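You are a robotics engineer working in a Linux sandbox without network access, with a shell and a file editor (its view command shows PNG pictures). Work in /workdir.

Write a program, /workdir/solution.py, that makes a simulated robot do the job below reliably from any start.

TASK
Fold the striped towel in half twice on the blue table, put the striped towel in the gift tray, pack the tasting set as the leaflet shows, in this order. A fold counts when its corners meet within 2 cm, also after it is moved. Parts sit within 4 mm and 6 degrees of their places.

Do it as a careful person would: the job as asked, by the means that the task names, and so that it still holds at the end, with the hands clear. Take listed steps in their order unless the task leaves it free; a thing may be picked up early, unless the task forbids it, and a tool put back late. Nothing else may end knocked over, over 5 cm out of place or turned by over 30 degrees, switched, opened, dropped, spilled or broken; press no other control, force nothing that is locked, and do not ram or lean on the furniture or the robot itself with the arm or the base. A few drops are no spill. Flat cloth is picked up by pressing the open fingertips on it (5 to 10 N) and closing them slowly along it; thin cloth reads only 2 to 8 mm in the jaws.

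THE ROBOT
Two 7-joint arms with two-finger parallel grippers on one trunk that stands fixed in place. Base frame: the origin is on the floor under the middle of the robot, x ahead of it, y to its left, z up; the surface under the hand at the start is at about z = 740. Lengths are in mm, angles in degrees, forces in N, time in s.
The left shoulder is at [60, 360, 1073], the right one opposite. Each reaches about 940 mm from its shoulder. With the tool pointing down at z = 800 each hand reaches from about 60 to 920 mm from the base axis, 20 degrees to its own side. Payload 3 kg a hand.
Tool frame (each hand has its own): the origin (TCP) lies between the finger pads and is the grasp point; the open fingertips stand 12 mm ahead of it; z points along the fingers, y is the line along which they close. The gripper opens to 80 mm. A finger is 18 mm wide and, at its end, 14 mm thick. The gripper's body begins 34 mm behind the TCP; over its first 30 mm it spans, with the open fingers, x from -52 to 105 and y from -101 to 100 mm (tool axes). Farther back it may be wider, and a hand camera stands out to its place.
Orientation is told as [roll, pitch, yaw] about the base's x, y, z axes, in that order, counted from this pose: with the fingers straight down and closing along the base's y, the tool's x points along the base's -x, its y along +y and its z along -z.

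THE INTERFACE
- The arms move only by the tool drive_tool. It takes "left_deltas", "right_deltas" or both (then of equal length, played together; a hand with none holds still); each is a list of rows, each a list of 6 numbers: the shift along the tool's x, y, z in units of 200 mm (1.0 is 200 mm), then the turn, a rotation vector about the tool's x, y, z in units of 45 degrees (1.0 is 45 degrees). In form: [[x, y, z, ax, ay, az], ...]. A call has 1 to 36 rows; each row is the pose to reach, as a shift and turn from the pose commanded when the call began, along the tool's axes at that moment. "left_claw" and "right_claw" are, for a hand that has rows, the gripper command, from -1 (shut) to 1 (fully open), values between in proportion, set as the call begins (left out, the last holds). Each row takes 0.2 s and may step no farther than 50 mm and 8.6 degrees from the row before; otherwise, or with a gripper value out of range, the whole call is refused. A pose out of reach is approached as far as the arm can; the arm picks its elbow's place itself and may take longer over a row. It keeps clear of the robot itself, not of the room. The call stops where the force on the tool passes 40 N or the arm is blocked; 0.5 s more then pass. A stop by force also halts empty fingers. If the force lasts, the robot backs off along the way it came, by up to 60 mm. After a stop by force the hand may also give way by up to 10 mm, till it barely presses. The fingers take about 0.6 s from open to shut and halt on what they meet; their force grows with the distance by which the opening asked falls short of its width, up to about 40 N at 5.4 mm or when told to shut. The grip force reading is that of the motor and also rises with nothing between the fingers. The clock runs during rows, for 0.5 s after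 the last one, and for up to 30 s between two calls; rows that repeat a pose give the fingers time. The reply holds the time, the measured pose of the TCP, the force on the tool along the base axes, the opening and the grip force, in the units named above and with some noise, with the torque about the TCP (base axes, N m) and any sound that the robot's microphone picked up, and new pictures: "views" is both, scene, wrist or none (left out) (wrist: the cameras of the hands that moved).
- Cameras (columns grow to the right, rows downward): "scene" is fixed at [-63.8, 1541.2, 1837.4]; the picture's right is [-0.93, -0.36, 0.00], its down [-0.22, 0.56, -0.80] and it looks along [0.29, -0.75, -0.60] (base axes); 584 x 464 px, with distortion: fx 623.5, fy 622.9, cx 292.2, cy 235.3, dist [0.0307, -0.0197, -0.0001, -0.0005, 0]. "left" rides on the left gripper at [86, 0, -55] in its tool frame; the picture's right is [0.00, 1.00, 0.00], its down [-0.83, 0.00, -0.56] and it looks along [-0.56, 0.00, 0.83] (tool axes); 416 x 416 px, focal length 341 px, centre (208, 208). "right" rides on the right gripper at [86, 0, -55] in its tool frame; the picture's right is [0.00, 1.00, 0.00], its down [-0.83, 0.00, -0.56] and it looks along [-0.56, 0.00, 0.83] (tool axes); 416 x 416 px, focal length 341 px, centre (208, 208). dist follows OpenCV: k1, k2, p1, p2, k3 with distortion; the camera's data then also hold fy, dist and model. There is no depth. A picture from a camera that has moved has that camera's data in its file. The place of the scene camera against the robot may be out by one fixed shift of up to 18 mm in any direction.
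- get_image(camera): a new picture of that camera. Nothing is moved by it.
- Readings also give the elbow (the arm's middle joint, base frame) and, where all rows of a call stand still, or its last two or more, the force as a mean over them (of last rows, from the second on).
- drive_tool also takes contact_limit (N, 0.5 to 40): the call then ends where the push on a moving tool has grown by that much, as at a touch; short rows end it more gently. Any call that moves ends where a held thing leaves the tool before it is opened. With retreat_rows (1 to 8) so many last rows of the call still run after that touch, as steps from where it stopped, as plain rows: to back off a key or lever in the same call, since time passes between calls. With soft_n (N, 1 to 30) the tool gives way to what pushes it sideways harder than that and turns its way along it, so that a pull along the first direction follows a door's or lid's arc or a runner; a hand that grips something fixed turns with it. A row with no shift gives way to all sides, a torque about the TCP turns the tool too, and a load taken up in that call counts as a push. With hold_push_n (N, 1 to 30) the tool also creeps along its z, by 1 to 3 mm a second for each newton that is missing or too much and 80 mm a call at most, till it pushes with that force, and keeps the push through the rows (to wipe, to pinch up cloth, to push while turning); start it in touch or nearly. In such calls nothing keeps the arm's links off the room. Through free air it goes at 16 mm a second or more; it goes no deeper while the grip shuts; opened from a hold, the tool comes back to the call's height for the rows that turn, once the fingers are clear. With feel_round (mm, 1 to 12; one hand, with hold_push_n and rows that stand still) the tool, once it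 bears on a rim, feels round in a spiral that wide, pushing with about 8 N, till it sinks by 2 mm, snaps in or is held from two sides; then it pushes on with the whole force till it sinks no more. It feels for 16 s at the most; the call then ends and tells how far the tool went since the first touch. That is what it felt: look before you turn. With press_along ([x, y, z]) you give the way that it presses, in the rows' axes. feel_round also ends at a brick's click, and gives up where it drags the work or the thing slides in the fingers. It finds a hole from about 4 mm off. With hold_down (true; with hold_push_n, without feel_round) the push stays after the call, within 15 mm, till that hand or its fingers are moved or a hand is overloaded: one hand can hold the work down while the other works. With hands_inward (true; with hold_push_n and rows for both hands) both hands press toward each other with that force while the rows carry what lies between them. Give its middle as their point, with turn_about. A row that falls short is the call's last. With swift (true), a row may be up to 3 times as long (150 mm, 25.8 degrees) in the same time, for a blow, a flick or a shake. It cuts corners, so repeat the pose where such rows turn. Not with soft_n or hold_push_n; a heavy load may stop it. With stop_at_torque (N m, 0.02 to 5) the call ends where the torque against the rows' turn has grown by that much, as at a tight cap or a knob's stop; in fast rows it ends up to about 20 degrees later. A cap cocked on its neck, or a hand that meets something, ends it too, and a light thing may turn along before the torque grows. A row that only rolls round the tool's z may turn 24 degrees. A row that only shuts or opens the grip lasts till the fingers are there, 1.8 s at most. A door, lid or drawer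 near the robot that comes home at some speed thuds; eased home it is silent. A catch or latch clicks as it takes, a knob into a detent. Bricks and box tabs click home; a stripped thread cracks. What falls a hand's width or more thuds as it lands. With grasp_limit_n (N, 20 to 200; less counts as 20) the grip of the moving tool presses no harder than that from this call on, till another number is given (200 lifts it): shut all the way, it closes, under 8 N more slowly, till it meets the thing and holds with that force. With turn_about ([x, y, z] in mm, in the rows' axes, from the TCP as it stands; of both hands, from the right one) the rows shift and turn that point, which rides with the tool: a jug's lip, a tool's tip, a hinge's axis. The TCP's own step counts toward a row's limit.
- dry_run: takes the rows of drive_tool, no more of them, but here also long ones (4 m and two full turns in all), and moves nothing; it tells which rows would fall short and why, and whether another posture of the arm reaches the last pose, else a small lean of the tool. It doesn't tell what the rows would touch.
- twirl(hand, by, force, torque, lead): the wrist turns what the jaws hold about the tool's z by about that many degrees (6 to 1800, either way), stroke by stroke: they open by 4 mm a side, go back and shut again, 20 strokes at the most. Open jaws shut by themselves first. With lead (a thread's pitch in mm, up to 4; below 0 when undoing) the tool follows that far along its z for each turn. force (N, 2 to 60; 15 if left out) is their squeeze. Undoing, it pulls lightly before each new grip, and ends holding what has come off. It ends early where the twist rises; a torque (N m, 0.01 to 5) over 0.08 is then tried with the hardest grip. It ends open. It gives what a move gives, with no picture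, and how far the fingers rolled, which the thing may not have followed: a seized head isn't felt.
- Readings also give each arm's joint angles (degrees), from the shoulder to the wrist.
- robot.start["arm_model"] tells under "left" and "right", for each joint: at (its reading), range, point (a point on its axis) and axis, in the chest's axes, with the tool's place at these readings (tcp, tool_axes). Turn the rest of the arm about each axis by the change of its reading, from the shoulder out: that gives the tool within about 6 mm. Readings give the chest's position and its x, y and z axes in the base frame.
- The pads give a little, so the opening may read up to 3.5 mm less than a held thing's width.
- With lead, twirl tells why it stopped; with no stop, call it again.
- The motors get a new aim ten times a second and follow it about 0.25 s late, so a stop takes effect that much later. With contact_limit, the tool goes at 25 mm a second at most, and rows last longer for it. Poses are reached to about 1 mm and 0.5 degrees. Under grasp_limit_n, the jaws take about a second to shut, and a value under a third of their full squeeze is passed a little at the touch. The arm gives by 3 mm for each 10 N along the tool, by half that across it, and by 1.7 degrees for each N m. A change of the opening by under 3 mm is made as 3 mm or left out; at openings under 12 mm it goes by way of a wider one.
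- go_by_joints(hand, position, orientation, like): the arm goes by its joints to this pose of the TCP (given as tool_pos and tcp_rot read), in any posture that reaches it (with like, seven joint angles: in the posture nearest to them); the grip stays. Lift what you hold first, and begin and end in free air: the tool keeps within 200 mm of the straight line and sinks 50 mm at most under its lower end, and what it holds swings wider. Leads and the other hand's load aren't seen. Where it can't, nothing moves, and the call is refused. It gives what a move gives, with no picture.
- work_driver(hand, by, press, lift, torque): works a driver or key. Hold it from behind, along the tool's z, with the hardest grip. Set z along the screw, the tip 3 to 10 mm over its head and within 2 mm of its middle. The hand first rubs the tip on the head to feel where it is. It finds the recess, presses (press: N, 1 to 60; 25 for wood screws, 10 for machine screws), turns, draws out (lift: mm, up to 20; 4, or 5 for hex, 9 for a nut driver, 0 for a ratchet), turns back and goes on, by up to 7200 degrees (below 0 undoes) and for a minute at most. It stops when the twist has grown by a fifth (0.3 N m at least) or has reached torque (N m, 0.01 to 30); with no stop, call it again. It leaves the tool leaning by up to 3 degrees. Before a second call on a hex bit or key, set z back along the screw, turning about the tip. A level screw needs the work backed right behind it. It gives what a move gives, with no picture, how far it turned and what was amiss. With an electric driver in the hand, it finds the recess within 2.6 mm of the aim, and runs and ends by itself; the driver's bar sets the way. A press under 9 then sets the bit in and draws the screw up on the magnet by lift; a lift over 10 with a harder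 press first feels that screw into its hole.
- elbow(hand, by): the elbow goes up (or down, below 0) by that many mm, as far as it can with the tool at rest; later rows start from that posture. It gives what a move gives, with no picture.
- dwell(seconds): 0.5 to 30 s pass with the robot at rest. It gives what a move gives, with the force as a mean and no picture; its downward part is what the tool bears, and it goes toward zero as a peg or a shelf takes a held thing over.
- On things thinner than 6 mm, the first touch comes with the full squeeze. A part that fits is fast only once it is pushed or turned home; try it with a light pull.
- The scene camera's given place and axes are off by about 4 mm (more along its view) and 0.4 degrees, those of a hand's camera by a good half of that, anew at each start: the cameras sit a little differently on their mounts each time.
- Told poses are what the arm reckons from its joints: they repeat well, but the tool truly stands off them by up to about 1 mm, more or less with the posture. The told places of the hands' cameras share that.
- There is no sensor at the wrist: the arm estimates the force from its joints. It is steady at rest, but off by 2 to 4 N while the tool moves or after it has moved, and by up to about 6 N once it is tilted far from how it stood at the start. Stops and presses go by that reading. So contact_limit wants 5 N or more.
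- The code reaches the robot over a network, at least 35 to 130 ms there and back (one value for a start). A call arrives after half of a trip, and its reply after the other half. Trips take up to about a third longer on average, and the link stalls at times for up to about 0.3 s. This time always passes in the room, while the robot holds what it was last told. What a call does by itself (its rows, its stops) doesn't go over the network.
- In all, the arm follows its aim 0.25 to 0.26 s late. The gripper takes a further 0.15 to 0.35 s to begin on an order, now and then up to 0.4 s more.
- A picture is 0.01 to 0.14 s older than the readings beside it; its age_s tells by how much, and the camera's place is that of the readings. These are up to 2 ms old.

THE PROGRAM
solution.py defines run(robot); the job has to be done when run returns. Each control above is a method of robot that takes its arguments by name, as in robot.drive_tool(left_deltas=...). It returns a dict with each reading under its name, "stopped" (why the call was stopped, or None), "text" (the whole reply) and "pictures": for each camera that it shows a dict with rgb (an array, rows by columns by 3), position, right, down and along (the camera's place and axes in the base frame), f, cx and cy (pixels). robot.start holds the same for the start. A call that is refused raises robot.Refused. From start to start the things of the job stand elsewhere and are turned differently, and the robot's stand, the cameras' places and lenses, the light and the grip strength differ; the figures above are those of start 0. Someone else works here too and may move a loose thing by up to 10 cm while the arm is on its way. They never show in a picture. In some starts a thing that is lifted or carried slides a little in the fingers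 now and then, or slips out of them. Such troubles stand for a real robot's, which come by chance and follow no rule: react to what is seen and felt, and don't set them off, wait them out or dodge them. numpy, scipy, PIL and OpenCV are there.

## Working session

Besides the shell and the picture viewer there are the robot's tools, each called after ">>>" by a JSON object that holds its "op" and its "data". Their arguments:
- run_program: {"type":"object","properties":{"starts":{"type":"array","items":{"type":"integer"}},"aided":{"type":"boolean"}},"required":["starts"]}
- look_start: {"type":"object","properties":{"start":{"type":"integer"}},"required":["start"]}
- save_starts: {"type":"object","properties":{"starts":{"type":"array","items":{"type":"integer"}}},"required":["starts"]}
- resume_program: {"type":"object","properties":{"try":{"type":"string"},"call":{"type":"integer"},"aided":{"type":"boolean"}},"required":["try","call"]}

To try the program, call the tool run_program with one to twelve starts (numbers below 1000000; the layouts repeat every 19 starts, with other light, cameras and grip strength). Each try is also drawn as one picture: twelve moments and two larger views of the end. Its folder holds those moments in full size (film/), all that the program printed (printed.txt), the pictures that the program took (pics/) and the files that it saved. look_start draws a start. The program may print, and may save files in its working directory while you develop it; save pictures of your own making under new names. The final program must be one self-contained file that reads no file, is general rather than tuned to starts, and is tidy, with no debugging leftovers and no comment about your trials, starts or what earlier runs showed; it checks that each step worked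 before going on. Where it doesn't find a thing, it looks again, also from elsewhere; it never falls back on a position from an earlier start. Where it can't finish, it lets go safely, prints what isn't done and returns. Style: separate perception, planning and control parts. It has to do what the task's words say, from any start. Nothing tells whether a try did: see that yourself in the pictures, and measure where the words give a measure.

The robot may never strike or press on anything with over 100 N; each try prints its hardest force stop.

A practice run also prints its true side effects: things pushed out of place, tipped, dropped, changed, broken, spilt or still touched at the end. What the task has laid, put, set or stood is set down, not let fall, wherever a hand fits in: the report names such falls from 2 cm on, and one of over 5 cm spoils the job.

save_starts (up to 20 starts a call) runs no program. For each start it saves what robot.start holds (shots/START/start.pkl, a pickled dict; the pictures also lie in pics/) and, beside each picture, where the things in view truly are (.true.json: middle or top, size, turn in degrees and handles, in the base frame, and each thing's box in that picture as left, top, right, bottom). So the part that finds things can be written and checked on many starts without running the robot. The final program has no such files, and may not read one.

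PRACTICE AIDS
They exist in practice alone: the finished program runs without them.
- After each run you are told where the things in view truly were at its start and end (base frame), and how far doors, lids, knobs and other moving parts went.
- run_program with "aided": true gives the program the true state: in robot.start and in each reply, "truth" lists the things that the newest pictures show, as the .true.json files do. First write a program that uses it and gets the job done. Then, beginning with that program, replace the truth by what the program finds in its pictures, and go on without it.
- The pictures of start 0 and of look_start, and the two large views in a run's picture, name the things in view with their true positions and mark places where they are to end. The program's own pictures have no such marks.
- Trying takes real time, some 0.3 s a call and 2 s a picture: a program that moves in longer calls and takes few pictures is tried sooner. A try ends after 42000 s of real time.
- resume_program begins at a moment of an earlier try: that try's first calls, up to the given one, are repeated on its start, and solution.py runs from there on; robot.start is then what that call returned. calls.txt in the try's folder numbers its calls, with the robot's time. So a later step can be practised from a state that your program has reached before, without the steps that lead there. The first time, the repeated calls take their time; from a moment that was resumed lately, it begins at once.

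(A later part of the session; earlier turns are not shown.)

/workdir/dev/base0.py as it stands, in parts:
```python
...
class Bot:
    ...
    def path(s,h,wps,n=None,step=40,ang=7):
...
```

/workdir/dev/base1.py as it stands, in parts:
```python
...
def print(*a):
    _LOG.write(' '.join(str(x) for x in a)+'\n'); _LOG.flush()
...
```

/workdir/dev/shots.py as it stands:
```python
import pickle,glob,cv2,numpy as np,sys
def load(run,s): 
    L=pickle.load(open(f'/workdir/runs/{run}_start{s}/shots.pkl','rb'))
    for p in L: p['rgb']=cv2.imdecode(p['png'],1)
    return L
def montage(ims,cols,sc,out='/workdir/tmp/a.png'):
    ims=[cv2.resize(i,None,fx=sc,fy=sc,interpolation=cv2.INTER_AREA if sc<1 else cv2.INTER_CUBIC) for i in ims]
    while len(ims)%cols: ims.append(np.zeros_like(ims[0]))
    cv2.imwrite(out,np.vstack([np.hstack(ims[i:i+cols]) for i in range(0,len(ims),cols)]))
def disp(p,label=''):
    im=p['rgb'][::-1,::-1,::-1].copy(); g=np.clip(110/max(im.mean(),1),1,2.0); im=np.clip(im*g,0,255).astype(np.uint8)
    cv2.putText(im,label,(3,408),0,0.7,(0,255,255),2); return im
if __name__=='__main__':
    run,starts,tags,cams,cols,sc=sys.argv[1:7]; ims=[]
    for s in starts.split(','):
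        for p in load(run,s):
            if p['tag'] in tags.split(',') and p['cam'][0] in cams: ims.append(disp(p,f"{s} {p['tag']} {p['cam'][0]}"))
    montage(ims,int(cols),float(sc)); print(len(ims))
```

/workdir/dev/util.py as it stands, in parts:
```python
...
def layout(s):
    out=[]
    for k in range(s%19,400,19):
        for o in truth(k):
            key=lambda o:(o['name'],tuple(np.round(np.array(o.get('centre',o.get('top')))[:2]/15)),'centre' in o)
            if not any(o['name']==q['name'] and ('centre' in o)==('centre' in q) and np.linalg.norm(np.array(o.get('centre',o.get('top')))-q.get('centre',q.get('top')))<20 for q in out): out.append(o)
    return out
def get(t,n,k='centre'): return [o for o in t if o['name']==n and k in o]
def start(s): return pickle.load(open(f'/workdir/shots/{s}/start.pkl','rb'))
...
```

```bash
cd /workdir; for s in 0 38 57 9 27 10 19 18; do echo "=== $s"; cut -c1-150 runs/018_start$s/log.txt | tail -n +5; done; python dev/shots.py 018 8,11,2,46 f2up,tip,drag,tray r 7 0.55
```

```text
=== 0
pinch [2.6, 3.2] [[48, 87, 3], [50, 84, 1], [311, 83, 2], [306, 87, 2]] 20.0
hang [2.3, 3.2] [[292, 82, 23], [243, 13, 1], [316, -27, 2], [311, 79, 25]] 173.0
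up SPREAD 143.2 [[211, 81, 1], [204, 20, 1], [279, -45, 2], [230, 85, 1]] 38.0
=== 38
pinch [2.9, 2.6] [[45, 85, 3], [36, 78, 1], [320, 78, 2], [307, 86, 2]] 19.0
hang [2.7, 2.6] [[300, 83, 21], [204, -93, 1], [338, 23, 2], [324, 85, 22]] 170.0
up SPREAD 187.3 [[221, 86, 1], [189, -95, 1], [295, 17, 1], [229, 88, 2]] 32.0
=== 57
pinch [2.9, 3.8] [[48, 86, 3], [49, 83, 1], [308, 86, 2], [306, 89, 2]] 24.0
hang [2.9, 3.8] [[293, 80, 23], [256, -12, 1], [308, 29, 2], [317, 82, 25]] 172.0
up SPREAD 101.3 [[201, 99, 1], [199, 3, 1], [277, 32, 1], [228, 88, 1]] 36.0
=== 9
pinch [5.6, 4.0] [[48, 91, 3], [49, 88, 1], [309, 89, 2], [307, 91, 2]] 20.0
hang [2.6, 4.0] [[300, 83, 22], [242, 15, 1], [303, 3, 1], [310, 83, 22]] 171.0
up SPREAD 106.3 [[217, 88, 1], [213, 22, 1], [282, 4, 6], [225, 91, 2]] 50.0
=== 27
pinch [2.3, 2.3] [[46, 94, 3], [37, 87, 1], [321, 85, 2], [311, 92, 2]] 19.0
hang [2.3, 2.3] [[296, 89, 21], [196, -111, 1], [308, 4, 2], [325, 89, 21]] 171.0
up SPREAD 216.6 [[223, 88, 1], [164, -110, 1], [305, -21, 2], [231, 96, 2]] 37.0
=== 10
pinch [2.5, 6.8] [[48, 104, 3], [48, 101, 1], [308, 103, 2], [306, 106, 2]] 21.0
hang [2.5, 5.4] [[286, 101, 22], [226, -7, 1], [306, 44, 2], [321, 101, 21]] 170.0
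up SPREAD 128.1 [[215, 110, 1], [197, 7, 1], [301, 15, 2], [223, 109, 1]] 34.0
=== 19
pinch [2.5, 3.2] [[50, 86, 3], [52, 83, 1], [311, 84, 2], [306, 88, 2]] 20.0
hang [2.5, 3.2] [[292, 87, 29], [299, 79, 20], [304, 79, 17], [306, 85, 30]] 171.0
up SPREAD 30.7 [[205, 95, 1], [225, 84, 1], [234, 85, 1], [225, 90, 5]] 28.0
pinch [10.3, 8.8] [[191, 99, 1], [211, 90, 1], [221, 88, 1], [210, 92, 5]] 28.0
hang [10.1, 5.6] [[252, 63, 1], [301, 34, 1], [312, 31, 2], [321, 82, 27]] 148.0
up SPREAD 111.8 [[186, 75, 1], [268, 18, 1], [274, 6, 2], [218, 78, 2]] 30.0
=== 18
pinch [4.2, 9.8] [[55, 119, 3], [55, 116, 1], [303, 115, 2], [299, 118, 2]] 18.0
hang [4.2, 9.5] [[310, 114, 24], [328, 108, 23], [330, 103, 22], [330, 116, 39]] 171.0
up SPREAD 18.1 [[222, 119, 1], [228, 114, 3], [232, 109, 5], [217, 119, 6]] 23.0
pinch [4.2, 0.6] [[204, 131, 1], [209, 127, 3], [212, 122, 5], [192, 130, 6]] 29.0
hang [4.2, 0.3] [[313, 166, 2], [325, 113, 31], [332, 123, 37], [335, 118, 52]] 149.0
up SPREAD 51.6 [[218, 179, 13], [210, 129, 3], [206, 142, 9], [193, 143, 11]] 47.0
24
```

```bash
cd /workdir; cat dev/c5.py; echo -----; cat dev/e13.py; cat dev/shots.py
```

```text
def pinch1(b,h,g,R,W,F=6):
    for k in range(3):
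        b.go(**{h:(np.r_[g[:2],757],R)},claw={h:W},step=15)
        b.still([h],5,hold_push_n=F)
        b.still([h],claw={h:0},grasp_limit_n=30,hold_push_n=F)
        if b.last['stopped']: b.still([h],2,claw={h:0},grasp_limit_n=30)
        if 1.1<b.gap(h)<12: return
        b.say('miss',[h]); b.still([h],claw={h:W}); b.go(**{h:b.rel(h,Z*15)})
def midfold(b,W,xe,yc,bias=0,ins=8,zr=19):
    near,far='right','left'
    NL,NR,FR,FL=corners(b); u=unit((FL+FR-NL-NR)*[1,1,0]); a=np.degrees(np.arctan2(u[1],u[0])); n=np.cross(Z,u)
    g={near:(NL+NR)/2+u*ins+n*bias,far:(FL+FR)/2-u*ins+n*bias}; R=rpy(0,0,a); D=np.linalg.norm(g['left']-g['right'])
    b.go(right=(np.r_[g[near][0]+20,g[near][1]-20,1000],rpy(0,8,a)),left=(np.r_[g[far][0]+20,g[far][1]+40,1000],rpy(0,-5,a)),tag='towel')
    b.go(**{h:(np.r_[g[h][:2],860],R) for h in H},claw={h:W for h in H},tag='hover')
    b.go(**{h:(np.r_[g[h][:2],775],R) for h in H})
    for h in H: pinch1(b,h,g[h],R,W)
    print('pinched',[b.gap(h) for h in H])
    R1=rpy(0,0,0); xs={near:xe+ins,far:xe+ins+D}; ys=yc-98
    P=lambda h,s,z:([xs[h],ys+s,740+z],R1)
    b.go(**{h:[b.rel(h,Z*60),b.rel(h,Z*215),P(h,265,222)] for h in H},step=25,hold=3,tag='hang1'); tw(b,'hang')
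    b.go(**{h:[P(h,250,205),P(h,165,182),P(h,60,85),P(h,20,zr+17),P(h,0,zr)] for h in H},step=20)
    b.still(H,claw={h:40 for h in H})
    b.go(**{h:[b.rel(h,Z*130)] for h in H},step=25,tag='up1'); tw(b,'up')
YAW={'left':-90,'right':90}
def lean(h,th): return tilt(rpy(0,0,YAW[h]),-X,th)
def tippose(h,tip,th,W):
    t=np.radians(th); zt=np.array([np.sin(t),0,-np.cos(t)]); yt=np.array([np.cos(t),0,np.sin(t)])
    return (np.array(tip,float)+W/2*yt-12*zt,lean(h,th))
def pagelift(b,E,e,ys,th=18,hh=18,push=10,inw=14,name='lift'):
    hs=list(ys); T=lambda h,x,z,t=th,W=80:tippose(h,[x,ys[h],740+z],t,W)
    b.go(**{h:T(h,e-8,100) for h in hs},claw={h:80 for h in hs},tag=name+'hover')
    b.go(**{h:T(h,e-8,25) for h in hs},step=25)
    xp=min(e+push,E-12)
    b.go(**{h:T(h,e-2,-hh) for h in hs},step=12)
    b.go(**{h:[T(h,xp,-hh),T(h,min(xp+8,E-8),0,26),T(h,xp+inw,14,32)] for h in hs},step=6,ang=3)
    for W1,dx,z in((50,4,22),(24,7,28),(0,9,32)):
        b.go(**{h:T(h,xp+inw+dx,z,32,W1) for h in hs},step=9,wait=1,claw={h:W1 for h in hs},tag=name+'shut' if W1==0 else None)
    tw(b,'closed %s'%[b.gap(h) for h in hs])
def fold2(b,E,ys,dy,top=100,k=8,low=21,tl=15):
    P=lambda h,x,z,t=0,dy=0:([x,ys[h]+dy,740+z],lean(h,t))
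    b.go(**{h:[P(h,E+30,top*.75,20),P(h,E+90,top,5),P(h,E+150,top,-8)] for h in H},step=20,tag='top'); tw(b,'top')
    x1=corners(b)[2:,0].mean()-k
    b.go(**{h:[P(h,x1-67,top*.7,-tl,dy),P(h,x1-27,low+19,-tl,dy),P(h,x1,low,-tl,dy)] for h in H},step=12,tag='land'); tw(b,'land')
    b.still(H,claw={h:24 for h in H})
    b.go(**{h:[b.rel(h,[12,0,10]),b.rel(h,[16,0,50]),b.rel(h,[-40,0,150],lean(h,0))] for h in H},step=15,tag='folded'); spread(b,'folded')
def rollgrip(b,xr,y,W,tl,mode,F=6,gapo=7):
    h='right'; xo=xr-gapo
    T=lambda x,z,t,w:tippose(h,[x,y,740+z],t,w)
    b.go(right=T(xo,110,tl,W),claw={h:W},tag='rollhover')
    b.go(right=T(xo,25,tl,W),step=25)
    b.go(right=T(xo,6,tl,W),step=8)
    b.still([h],5,hold_push_n=F,tag='rollpress'); b.say('press',[h])
    if mode==0: b.still([h],claw={h:0},grasp_limit_n=30,hold_push_n=F,tag='rollshut')
    elif mode==1:
        n=4
        for i in range(n):
            b.go(right=b.rel(h,X*W/2/n),wait=1,claw={h:W*(1-(i+1)/n)},hold_push_n=F,hold=2*(i==n-1),tag='rollshut' if i==n-1 else None)
    elif mode==2:
        z0=b.pose(h)[0][2]-T(xo,0,tl,W)[0][2]
        b.go(right=T(xo+12,z0,tl,W-12),wait=1,claw={h:W-12},step=6)
        b.go(right=T(xo+24,z0+6,tl-6,W-24),wait=1,claw={h:W-24},step=6)
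        b.go(right=T(xo+W-10,z0+8,0,0),wait=1,claw={h:0},step=6,hold=2,tag='rollshut')
    tw(b,'roll %s'%b.gap(h))
def survey(b):
    b.go(left=lookat([520,290,740],600,0,26),right=lookat([520,-300,740],600,0,26),claw={h:80 for h in H},tag='survey')
    b.go(right=lookat([780,-40,860],480,10,-25),left=lookat([600,230,740],430,-20,10),tag='leaflet')
-----
def run(robot):
    b=Bot(robot); s=startno(robot); b.E=E=EDGE[s%19]
    V={0:(30,0,8,100,50,4,0),19:(36,0,8,85,50,4,1),38:(36,4,8,115,50,4,2),57:(36,-4,8,100,40,4,0),9:(30,3,6,100,64,3,0),8:(36,0,12,85,64,3,1),27:(30,-3,8,100,64,3,2),11:(24,0,8,115,40,5,1),2:(42,0,8,100,50,0,0),10:(30,0,12,100,32,5,0),18:(36,0,5,100,50,10,0),46:(30,3,10,100,44,10,2)}[s]
    W,bias,ins,top,RW,tl,mode=V; d=28
    print('start',s,V)
    survey(b)
    tray=find(robot.start['truth'],'gift tray','top') or find(b.shots[0]['truth'],'gift tray','top'); tray=tray[0]
    ty=towel(b)['centre'][1]; yc=float(np.clip(ty-30,-25,10))
    midfold(b,W,E-d-2,yc,bias,ins)
    c=corners(b); xe=c[:2,0].min(); yf=c[:2,1].mean(); dy=c[2:,1].mean()-yf
    if np.linalg.norm(c[0]-c[1])>25: return
    ys={'left':yf-22,'right':yf-197+26}
    b.go(right=([E+80,yc-150,930],rpy(0,0,60)),left=([E+230,yc+160,930],rpy(0,0,-60)),claw={h:80 for h in H},tag='strip')
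    pagelift(b,E,xe,ys)
    if min(b.gap(h) for h in H)<1: return
    fold2(b,E,ys,dy,top)
    c=corners(b)
    b.go(left=([E+150,300,980],rpy(0,0,-60)),tag='pack')
    yg=c[:,1].mean()-97; t=towel(b); xr=np.array(t['corners'])[:,0].min(); print('box',np.array(t['corners'])[:,0]-E)
    xr=c[:,0].mean()-143
    rollgrip(b,xr,yg,RW,tl,mode)
    if b.gap('right')<1: return
    p=b.pose('right')[0]
    b.go(right=[(p+[10,0,70],lean('right',0)),(p+[60,0,140],lean('right',0)),(p+[70,0,200],lean('right',0))],step=20,hold=2,tag='hang4'); spread(b,'hang %s'%b.gap('right'))
    b.go(left=lookat(p+[70,0,120],330,-90,-20),tag='side4')
    b.go(left=([E+170,300,1000],rpy(0,0,-60)))
    C=np.array(tray['top']); yaw=(tray['yaw']-90+50)%180-50
    R=rpy(0,0,yaw); dd=R[:,1]*(1 if s%2 else -1)
    P=lambda s,z,t=0:(C+dd*s+Z*z,tilt(R,dd,t))
    b.go(right=[P(-135,200),P(-135,160)],step=25,hold=3,tag='over'); tw(b,'over')
    b.go(right=[P(-85,155),P(-35,135,5),P(20,85,12),P(52,48,15),P(68,24,15)],step=15,tag='in'); tw(b,'in')
    b.still(['right'],claw={'right':26})
    b.go(right=[b.rel('right',dd*6+Z*25),b.rel('right',Z*150,R)],step=15)
    b.go(right=lookat(C,330,yaw,20),claw={'right':80},tag='tray'); spread(b,'tray')
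    print('tray centre',np.array(towel(b)['centre'])-tray['top'],towel(b)['lies_open'])
import pickle,glob,cv2,numpy as np,sys
def load(run,s): 
    L=pickle.load(open(f'/workdir/runs/{run}_start{s}/shots.pkl','rb'))
    for p in L: p['rgb']=cv2.imdecode(p['png'],1)
    return L
def montage(ims,cols,sc,out='/workdir/tmp/a.png'):
    ims=[cv2.resize(i,None,fx=sc,fy=sc,interpolation=cv2.INTER_AREA if sc<1 else cv2.INTER_CUBIC) for i in ims]
    while len(ims)%cols: ims.append(np.zeros_like(ims[0]))
    cv2.imwrite(out,np.vstack([np.hstack(ims[i:i+cols]) for i in range(0,len(ims),cols)]))
def disp(p,label=''):
    im=p['rgb'][::-1,::-1,::-1].copy(); g=np.clip(110/max(im.mean(),1),1,2.0); im=np.clip(im*g,0,255).astype(np.uint8)
    cv2.putText(im,label,(3,408),0,0.7,(0,255,255),2); return im
if __name__=='__main__':
    run,starts,tags,cams,cols,sc=sys.argv[1:7]; ims=[]
    for s in starts.split(','):
        for p in load(run,s):
            if p['tag'] in tags.split(',') and p['cam'][0] in cams: ims.append(disp(p,f"{s} {p['tag']} {p['cam'][0]}"))
    montage(ims,int(cols),float(sc)); print(len(ims))
```

View /workdir/tmp/a.png

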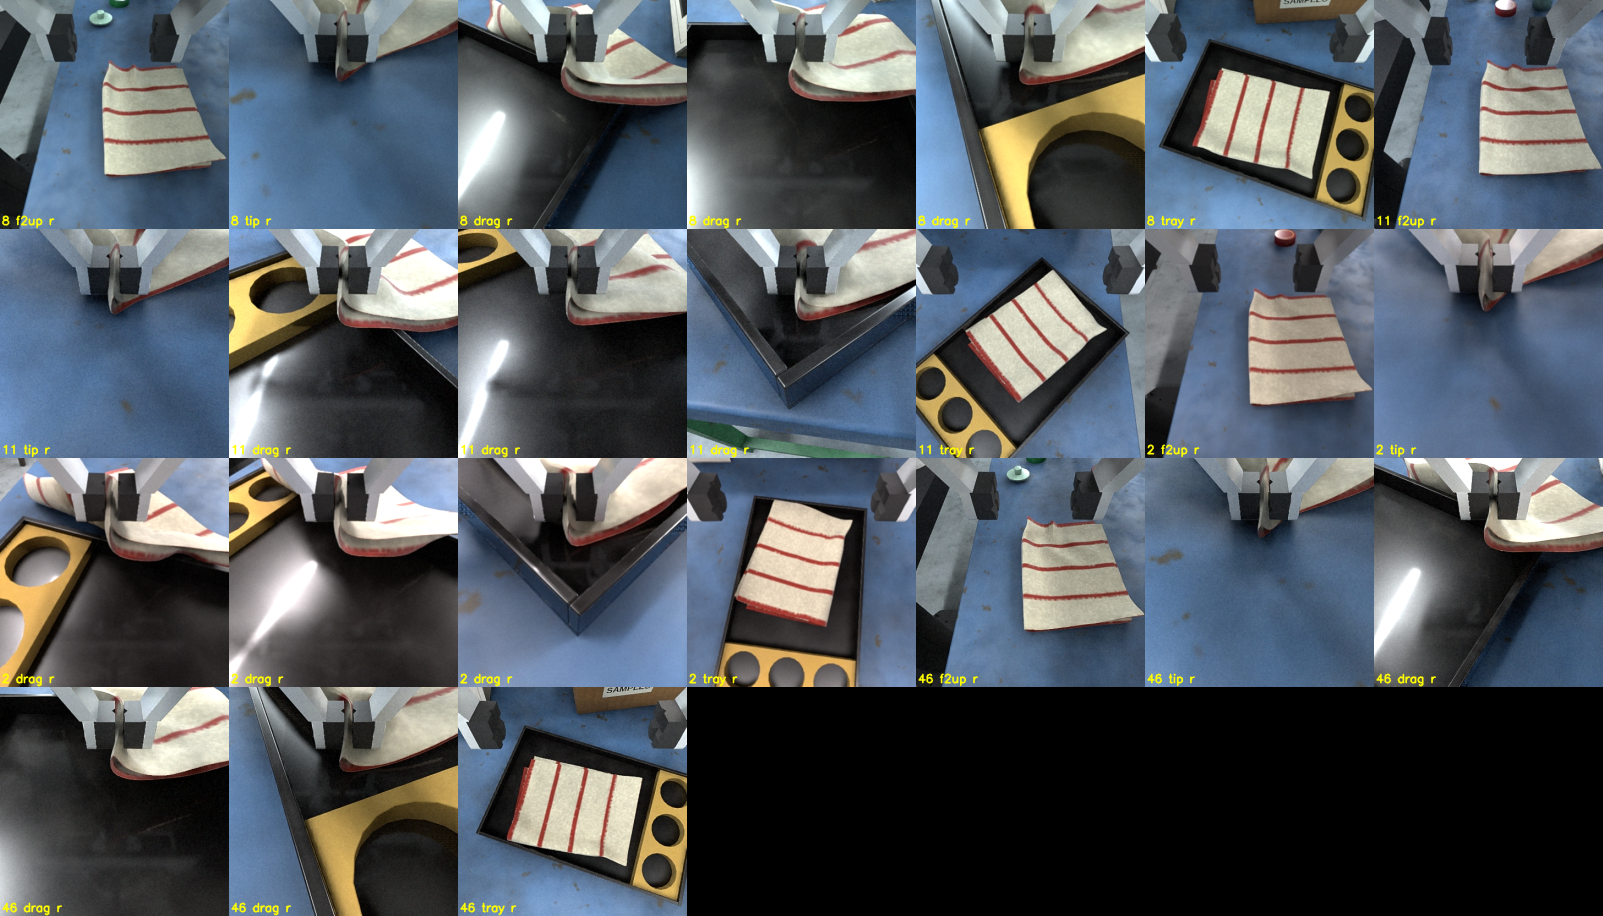

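```bash
cd /workdir; for s in 0 19 38 57 9 8 27 11 2 10 18 46; do grep -E "^(start|up|closed|top|land|folded)" runs/017_start$s/log.txt | cut -c1-150; done; python dev/shots.py 017 38,18 lifthover,liftshut,top,land,folded lr 10 0.42
```

```text
start 0 (30, 0, 8, 100, 50, 4, 0)
up [[-28, 65, -5], [-25, 61, -6], [270, 60, 2], [269, 66, 2]] 12.0
closed [2.3, 2.6] [[-3, 50, 47], [-2, 48, 43], [271, 60, 2], [269, 66, 2]] 47.0
top [[150, 50, 105], [149, 49, 102], [271, 60, 2], [269, 66, 2]] 106.0
land [[264, 49, 27], [262, 47, 25], [287, 64, 2], [286, 69, 4]] 28.0
folded SPREAD 20.5 [[281, 60, 12], [272, 61, 12], [289, 64, 2], [288, 69, 2]] 17.0
start 19 (36, 0, 8, 85, 50, 4, 1)
up [[-27, 66, -4], [-24, 63, -6], [272, 61, 2], [270, 65, 2]] 11.0
closed [2.5, 2.5] [[-2, 51, 48], [-1, 50, 45], [272, 61, 2], [270, 65, 2]] 49.0
top [[150, 52, 92], [149, 51, 89], [272, 61, 2], [271, 65, 2]] 93.0
land [[267, 51, 29], [266, 49, 27], [294, 63, 2], [292, 66, 7]] 31.0
folded SPREAD 17.9 [[286, 60, 11], [281, 60, 13], [294, 63, 1], [293, 67, 3]] 16.0
start 38 (36, 4, 8, 115, 50, 4, 2)
up [[-25, 67, -2], [-24, 63, -5], [273, 64, 1], [273, 66, 3]] 10.0
closed [2.6, 2.6] [[1, 54, 44], [1, 52, 43], [274, 64, 1], [273, 66, 3]] 46.0
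top [[151, 54, 115], [151, 52, 115], [273, 64, 1], [273, 66, 3]] 119.0
land [[264, 54, 22], [264, 52, 22], [287, 65, 1], [287, 67, 3]] 26.0
folded SPREAD 23.8 [[279, 61, 16], [276, 61, 16], [294, 65, 1], [295, 67, 3]] 19.0
start 57 (36, -4, 8, 100, 40, 4, 0)
up [[-33, 58, -24], [-27, 53, -26], [254, 75, 2], [250, 80, 2]] 19.0
closed [0.0, 2.6] [[-33, 48, -25], [-27, 44, -26], [254, 75, 2], [250, 80, 2]] 44.0
start 9 (30, 3, 6, 100, 64, 3, 0)
up [[-40, -257, -739], [15, -216, -739], [48, -108, -725], [-68, -137, -739]] -677.0
start 8 (36, 0, 12, 85, 64, 3, 1)
up [[-29, 73, -5], [-26, 69, -6], [269, 71, 1], [268, 74, 3]] 11.0
closed [2.6, 2.5] [[-7, 58, 48], [-5, 55, 44], [269, 71, 1], [268, 74, 3]] 48.0
top [[151, 57, 91], [150, 55, 88], [270, 71, 1], [269, 74, 3]] 91.0
land [[263, 59, 27], [262, 56, 25], [299, 74, 1], [298, 77, 2]] 27.0
folded SPREAD 23.9 [[292, 70, 9], [287, 71, 12], [308, 74, 1], [306, 77, 2]] 19.0
start 27 (30, -3, 8, 100, 64, 3, 2)
up [[-8, 84, 1], [-23, 47, -1], [274, 66, 1], [290, 72, 1]] 21.0
start 11 (24, 0, 8, 115, 40, 5, 1)
up [[61, 279, 1], [41, -109, 2], [336, -129, 1], [358, 267, 1]] 8.0
start 2 (42, 0, 8, 100, 50, 0, 0)
up [[-32, 94, -9], [-29, 90, -11], [264, 95, 1], [263, 98, 3]] 10.0
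closed [2.6, 2.9] [[-9, 86, 49], [-8, 83, 46], [264, 95, 1], [263, 98, 3]] 49.0
top [[151, 85, 106], [150, 83, 105], [264, 95, 1], [263, 98, 3]] 106.0
land [[258, 90, 29], [257, 88, 28], [284, 94, 2], [282, 96, 5]] 29.0
folded SPREAD 15.0 [[279, 95, 4], [276, 93, 12], [286, 95, 1], [285, 98, 3]] 15.0
start 10 (30, 0, 12, 100, 32, 5, 0)
up [[-28, 85, 3], [-25, 82, 1], [272, 81, 1], [271, 84, 3]] 11.0
closed [0.0, 0.0] [[-29, 81, 3], [-26, 79, 1], [271, 81, 1], [270, 84, 3]] 30.0
start 18 (36, 0, 5, 100, 50, 10, 0)
up [[-28, 95, -4], [-25, 91, -6], [271, 93, 2], [269, 97, 2]] 11.0
closed [2.5, 2.5] [[-3, 82, 46], [-2, 80, 43], [271, 93, 2], [269, 97, 2]] 46.0
top [[152, 83, 103], [151, 81, 101], [271, 93, 2], [269, 97, 2]] 103.0
land [[263, 84, 25], [261, 82, 23], [302, 96, 2], [301, 98, 2]] 25.0
folded SPREAD 32.6 [[291, 93, 11], [282, 93, 11], [313, 95, 1], [312, 98, 3]] 23.0
start 46 (30, 3, 10, 100, 44, 10, 2)
up [[-25, 76, -1], [-23, 74, -3], [274, 72, 2], [273, 74, 2]] 12.0
closed [2.5, 2.5] [[-1, 61, 46], [0, 61, 44], [274, 72, 2], [273, 74, 2]] 46.0
top [[149, 62, 103], [149, 61, 102], [274, 72, 2], [273, 74, 2]] 104.0
land [[266, 60, 24], [265, 59, 23], [286, 78, 2], [285, 80, 3]] 25.0
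folded SPREAD 22.1 [[282, 67, 14], [276, 67, 14], [291, 78, 2], [290, 80, 3]] 19.0
20
```

View /workdir/tmp/a.png

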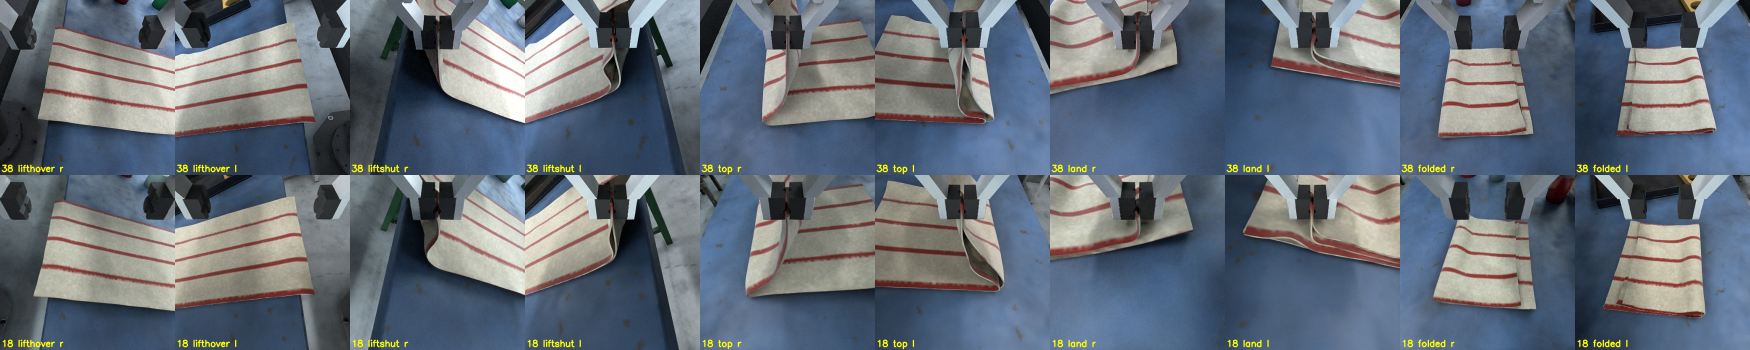

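```bash
cd /workdir; for s in 0 19 38 8 2 18 46; do grep -E "^(folded|roll)" runs/017_start$s/log.txt | cut -c1-150; done; python dev/shots.py 017 0,38,2,46 land,folded l 4 0.9; ls runs | cut -d_ -f1 | sort -u | tr '\n' ' '
```

```text
folded SPREAD 20.5 [[281, 60, 12], [272, 61, 12], [289, 64, 2], [288, 69, 2]] 17.0
roll 8.4 [[265, 65, 12], [250, 64, 11], [274, 67, 2], [271, 72, 2]] 26.0
folded SPREAD 17.9 [[286, 60, 11], [281, 60, 13], [294, 63, 1], [293, 67, 3]] 16.0
roll 3.2 [[299, 62, 11], [287, 57, 11], [309, 62, 1], [307, 65, 2]] 30.0
folded SPREAD 23.8 [[279, 61, 16], [276, 61, 16], [294, 65, 1], [295, 67, 3]] 19.0
roll 5.3 [[287, 62, 16], [279, 58, 15], [303, 66, 1], [304, 68, 3]] 31.0
folded SPREAD 23.9 [[292, 70, 9], [287, 71, 12], [308, 74, 1], [306, 77, 2]] 19.0
roll 4.7 [[291, 81, 8], [283, 79, 12], [304, 83, 1], [304, 87, 3]] 38.0
folded SPREAD 15.0 [[279, 95, 4], [276, 93, 12], [286, 95, 1], [285, 98, 3]] 15.0
roll 8.1 [[273, 93, 4], [258, 92, 11], [282, 91, 1], [281, 94, 3]] 25.0
folded SPREAD 32.6 [[291, 93, 11], [282, 93, 11], [313, 95, 1], [312, 98, 3]] 23.0
roll 2.2 [[308, 100, 11], [286, 95, 10], [332, 101, 1], [331, 104, 3]] 25.0
folded SPREAD 22.1 [[282, 67, 14], [276, 67, 14], [291, 78, 2], [290, 80, 3]] 19.0
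roll 8.8 [[287, 68, 14], [277, 65, 11], [297, 78, 2], [296, 80, 3]] 28.0
8
002 003 005 006 008 009 010 011 012 013 014 015 016 017 018 
```

View /workdir/tmp/a.png

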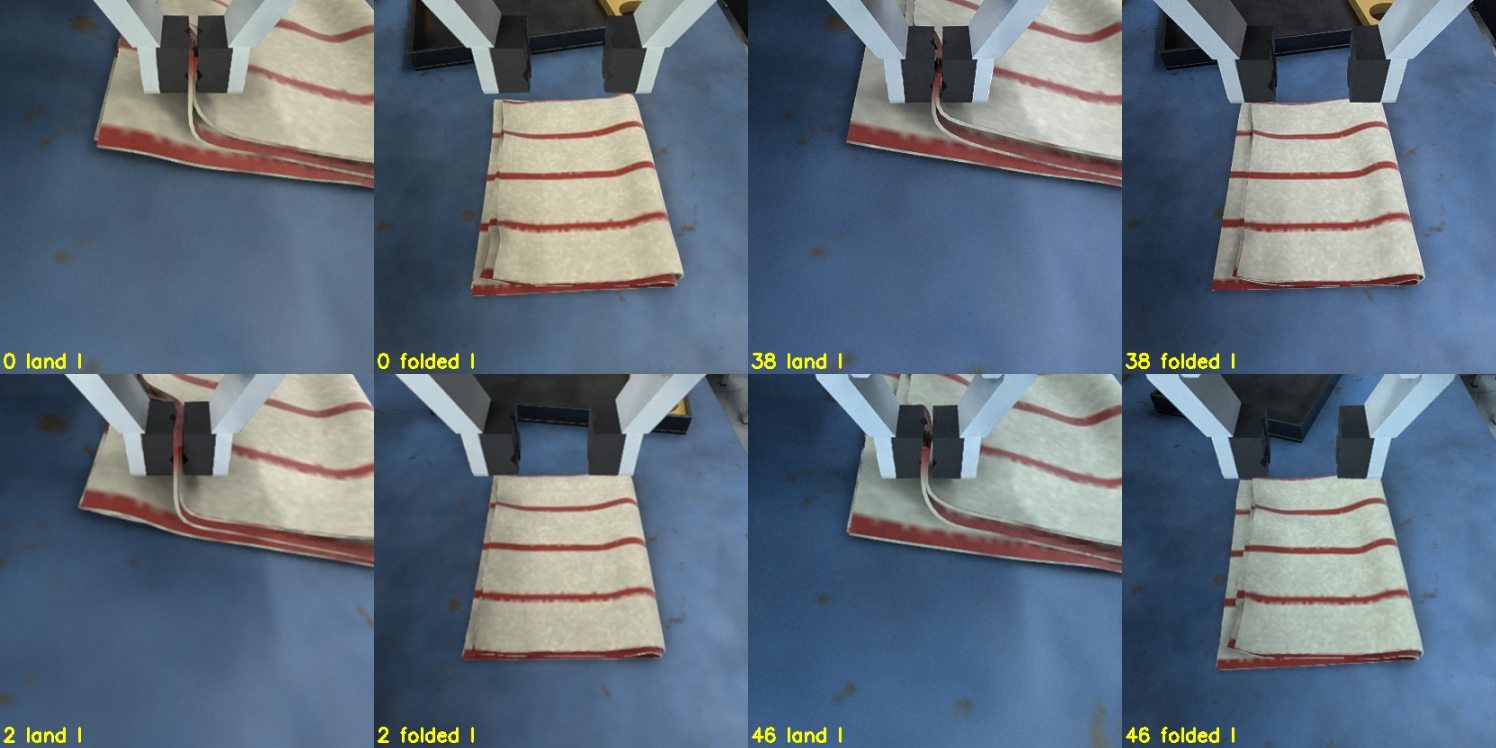

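```bash
cd /workdir; cat dev/util.py; python - <<'E'
import sys; sys.path.insert(0,'dev')
from util import *
import json
L=layout(0)
for o in (L if isinstance(L,list) else L.values()): print({k:v for k,v in o.items() if k not in('box','corners','own_corners')})
E
```

```text
import pickle,json,numpy as np,cv2,glob
def truth(s):
    out=[]
    for f in sorted(glob.glob(f'/workdir/shots/{s}/pics/*.true.json')):
        for o in json.load(open(f))['things']:
            o={k:v for k,v in o.items() if k!='box'}
            if o not in out: out.append(o)
    return out
def layout(s):
    out=[]
    for k in range(s%19,400,19):
        for o in truth(k):
            key=lambda o:(o['name'],tuple(np.round(np.array(o.get('centre',o.get('top')))[:2]/15)),'centre' in o)
            if not any(o['name']==q['name'] and ('centre' in o)==('centre' in q) and np.linalg.norm(np.array(o.get('centre',o.get('top')))-q.get('centre',q.get('top')))<20 for q in out): out.append(o)
    return out
def get(t,n,k='centre'): return [o for o in t if o['name']==n and k in o]
def start(s): return pickle.load(open(f'/workdir/shots/{s}/start.pkl','rb'))
def top(p,z,x0=-200,x1=1000,y0=-700,y1=700,sc=.5):
    xs=np.arange(x1,x0,-1/sc); ys=np.arange(y1,y0,-1/sc)
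    X,Y=np.meshgrid(xs,ys,indexing='ij'); P=np.stack([X,Y,np.full_like(X,z)],-1)-p['position']
    d=P@np.array(p['along']); u=P@np.array(p['right'])/d*p['f']+p['cx']; v=P@np.array(p['down'])/d*p['f']+p['cy']
    u[d<=0]=-5
    return cv2.remap(p['rgb'],u.astype('f4'),v.astype('f4'),1)[...,::-1].copy()
{'name': 'striped towel', 'centre': [460.0, 10.0, 741.0], 'top_z': 749.0, 'lies_open': 0.98}
{'name': 'blue table', 'top': [590.0, 10.0, 740.0], 'size': [1180.0, 680.0], 'yaw': -90.0}
{'name': 'gift tray', 'top': [540.0, -321.0, 745.0], 'size': [198.0, 252.0], 'yaw': 102.0}
{'name': 'gift tray', 'centre': [506.0, -328.0, 752.0], 'size': [208.0, 330.0, 24.0], 'yaw': 102.0, 'tilt': 0, 'foot_top_z': [740.0, 764.0]}
{'name': 'tea caddy', 'centre': [565.0, 345.0, 772.0], 'size': [50.0, 50.0, 64.0], 'yaw': -120.0, 'tilt': 0, 'foot_top_z': [740.0, 804.0]}
{'name': 'tea caddy', 'centre': [402.0, 289.0, 772.0], 'size': [50.0, 50.0, 64.0], 'yaw': -98.0, 'tilt': 0, 'foot_top_z': [740.0, 804.0]}
{'name': 'tasting cup', 'centre': [651.0, 464.0, 765.0], 'size': [51.0, 51.0, 50.0], 'yaw': -124.0, 'tilt': 0, 'foot_top_z': [740.0, 790.0]}
{'name': 'cup infuser', 'centre': [612.0, 256.0, 760.0], 'size': [54.0, 54.0, 40.0], 'yaw': 102.0, 'tilt': 0, 'foot_top_z': [740.0, 780.0]}
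{'name': 'cup lid', 'centre': [485.0, 499.0, 752.0], 'size': [54.0, 54.0, 25.0], 'yaw': 132.0, 'tilt': 0, 'foot_top_z': [740.0, 765.0]}
{'name': 'caddy lid', 'centre': [407.0, 363.0, 749.0], 'size': [54.0, 54.0, 18.0], 'yaw': -93.0, 'tilt': 0, 'foot_top_z': [740.0, 758.0]}
{'name': 'caddy lid', 'centre': [309.0, 261.0, 749.0], 'size': [54.0, 54.0, 18.0], 'yaw': -114.0, 'tilt': 0, 'foot_top_z': [740.0, 758.0]}
{'name': 'samples carton', 'centre': [825.0, -430.0, 805.0], 'size': [220.0, 160.0, 130.0], 'yaw': -93.0, 'tilt': 0, 'foot_top_z': [740.0, 870.0]}
{'name': 'leaflet', 'centre': [809.0, 57.0, 873.0], 'size': [420.0, 193.0, 265.0], 'yaw': -92.0, 'tilt': 0, 'foot_top_z': [740.0, 1005.0]}
```

```bash
cd /workdir; cat > dev/map.py <<'E'
import sys; sys.path.insert(0,'dev')
from util import *
def draw(s,sc=.3):
    im=np.full((int(1000*sc),int(1400*sc),3),255,np.uint8); L=layout(s)
    P=lambda p:(int((700-p[1])*sc),int((1130-p[0])*sc))
    def rect(c,sz,yaw,col,th=1):
        a=np.radians(yaw); u=np.array([np.cos(a),np.sin(a)]); v=np.array([-u[1],u[0]])
        cv2.polylines(im,[np.array([P(np.array(c[:2])+i*u*sz[0]/2+j*v*sz[1]/2) for i,j in((1,1),(1,-1),(-1,-1),(-1,1))])],True,col,th,16)
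    for o in L:
        c=o.get('centre',o.get('top'))
        if o['name']=='striped towel': rect(c,(297,395),0,(0,0,220))
        elif 'size' in o and o['size'][0]<60: cv2.circle(im,P(c),int(27*sc),(0,120,0) if o['size'][2]>30 else (0,200,200),-1)
        elif 'size' in o: rect(c,o['size'],o['yaw'],{'blue table':(200,0,0),'gift tray':(0,0,0)}.get(o['name'],(0,120,200)))
    for y in (360,-360):
        cv2.circle(im,P((60,y)),int(802*sc),(180,180,180),1); cv2.circle(im,P((60,y)),int(280*sc),(180,180,180),1)
    cv2.putText(im,str(s),(5,20),0,.7,(0,0,0),2)
    return im
if __name__=='__main__':
    ims=[draw(s) for s in range(19)]; ims.append(ims[0]*0)
    cv2.imwrite('tmp/a.png',np.vstack([np.hstack(ims[i:i+4]) for i in range(0,20,4)]))
E
python dev/map.py; cut -c1-170 runs/017_start9/log.txt
```

```text
start 9 (30, 3, 6, 100, 64, 3, 0)
pinched [1.3, 2.6]
hang [[-44, 127, 26], [-39, 135, 23], [-17, 11, -80], [172, 187, 1]] 219.0
up [[-40, -257, -739], [15, -216, -739], [48, -108, -725], [-68, -137, -739]] -677.0
```

View /workdir/tmp/a.png

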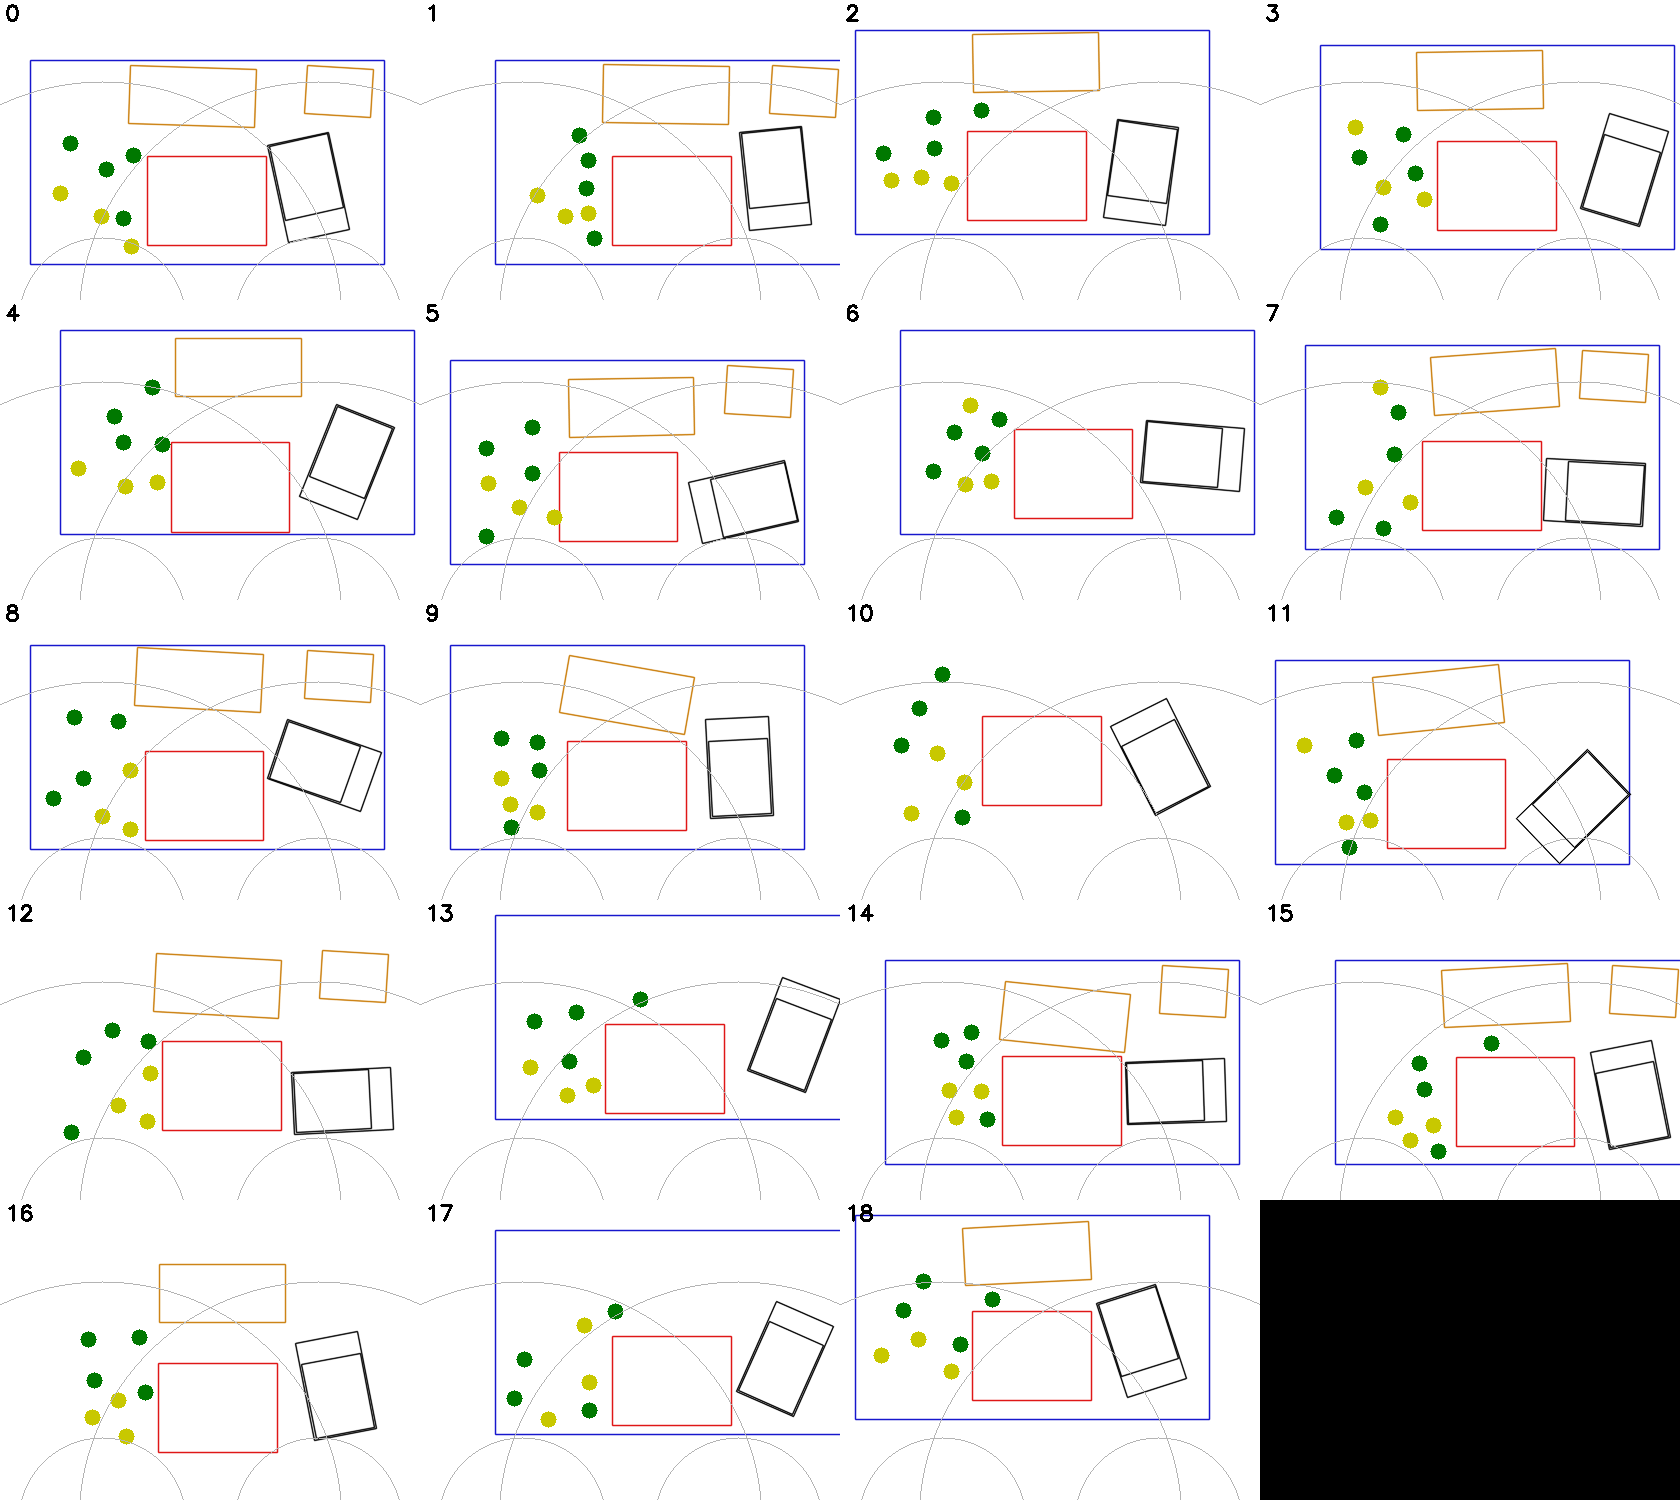

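```bash
cd /workdir; python - <<'E'
import sys; sys.path.insert(0,'dev')
from util import *
d=lambda a:np.array([np.cos(np.radians(a)),np.sin(np.radians(a))])
D={8:(300,(215,101),(589,-349),-146,-139),11:(250,(225,120),(465,-369),-83,-87.6),2:(350,(224,122),(589,-308),-45,-53),46:(300,(216,102),(589,-349),-146,-139)}
for s,(E,k,C,psi,obs) in D.items():
    p0=np.array([E+k[0]-143,k[1]-192.])-d(-127)*20; Gf=np.array(C)+d(psi)*105; A=Gf-d(psi)*340; A[0]=max(A[0],E+50); out=[]
    for l in(110,130,150,170,190):
        p=p0.copy(); q=p-d(-127)*l
        for t in(A,Gf):
            for r in np.linspace(p,t,200): v=(r-q)/np.linalg.norm(r-q); q=r-v*l
            p=t
        out.append(round(np.degrees(np.arctan2(v[1],v[0])),1))
    print(s,psi,obs,out,p0.round(),A.round())
st=start(0); print([ (j['range'],j['at']) for j in st['arm_model']['right']['joints']] if 'joints' in st['arm_model']['right'] else st['arm_model']['right'])
E
grep -n "" runs/018_start2/calls.txt | tail -8 | cut -c1-200
```

```text
8 -146 -139 [np.float64(-136.3), np.float64(-131.4), np.float64(-126.7), np.float64(-122.6), np.float64(-119.2)] [384. -75.] [ 784. -218.]
11 -83 -87.6 [np.float64(-82.6), np.float64(-82.9), np.float64(-83.3), np.float64(-83.9), np.float64(-84.7)] [344. -56.] [ 436. -136.]
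2 -45 -53 [np.float64(-48.6), np.float64(-51.0), np.float64(-53.6), np.float64(-56.4), np.float64(-59.2)] [443. -54.] [ 423. -142.]
46 -146 -139 [np.float64(-136.3), np.float64(-131.4), np.float64(-126.7), np.float64(-122.7), np.float64(-119.3)] [385. -74.] [ 784. -218.]
{'at': [9.5, 6.34, 4.78, 109.08, -0.7, 64.73, 14.64], 'range': [[-164.0, 164.0], [-99.0, 99.0], [-164.0, 164.0], [6.0, 174.0], [-164.0, 164.0], [-33.0, 179.0], [-209.0, 119.0]], 'point': [[60.0, -360.0, 0.0], [60.0, -360.0, 0.0], [94.4, -354.2, 314.1], [173.9, -334.0, 305.0], [544.2, -239.1, 214.8], [544.2, -239.1, 214.8], [629.2, -217.2, 107.6]], 'axis': [[0.0, 0.0, 1.0], [-0.165, 0.9863, 0.0], [0.1089, 0.0182, 0.9939], [-0.2461, 0.9692, 0.0092], [0.8746, 0.2262, -0.4288], [-0.2512, 0.9679, -0.0019], [-0.0017, -0.0023, -1.0]], 'slides': [False, False, False, False, False, False, False], 'tcp': [629.0, -217.5, 7.6], 'tool_axes': [[-1.0, 0.0016, 0.0016], [0.0016, 1.0, -0.0023], [-0.0017, -0.0023, -1.0]]}
29:29 72.2 s drive_tool
30:30 74.3 s drive_tool
31:31 77.6 s drive_tool
32:32 79.2 s drive_tool
33:33 81.8 s drive_tool
34:34 83.1 s drive_tool
35:35 84.3 s drive_tool
36:36 88.7 s drive_tool
```

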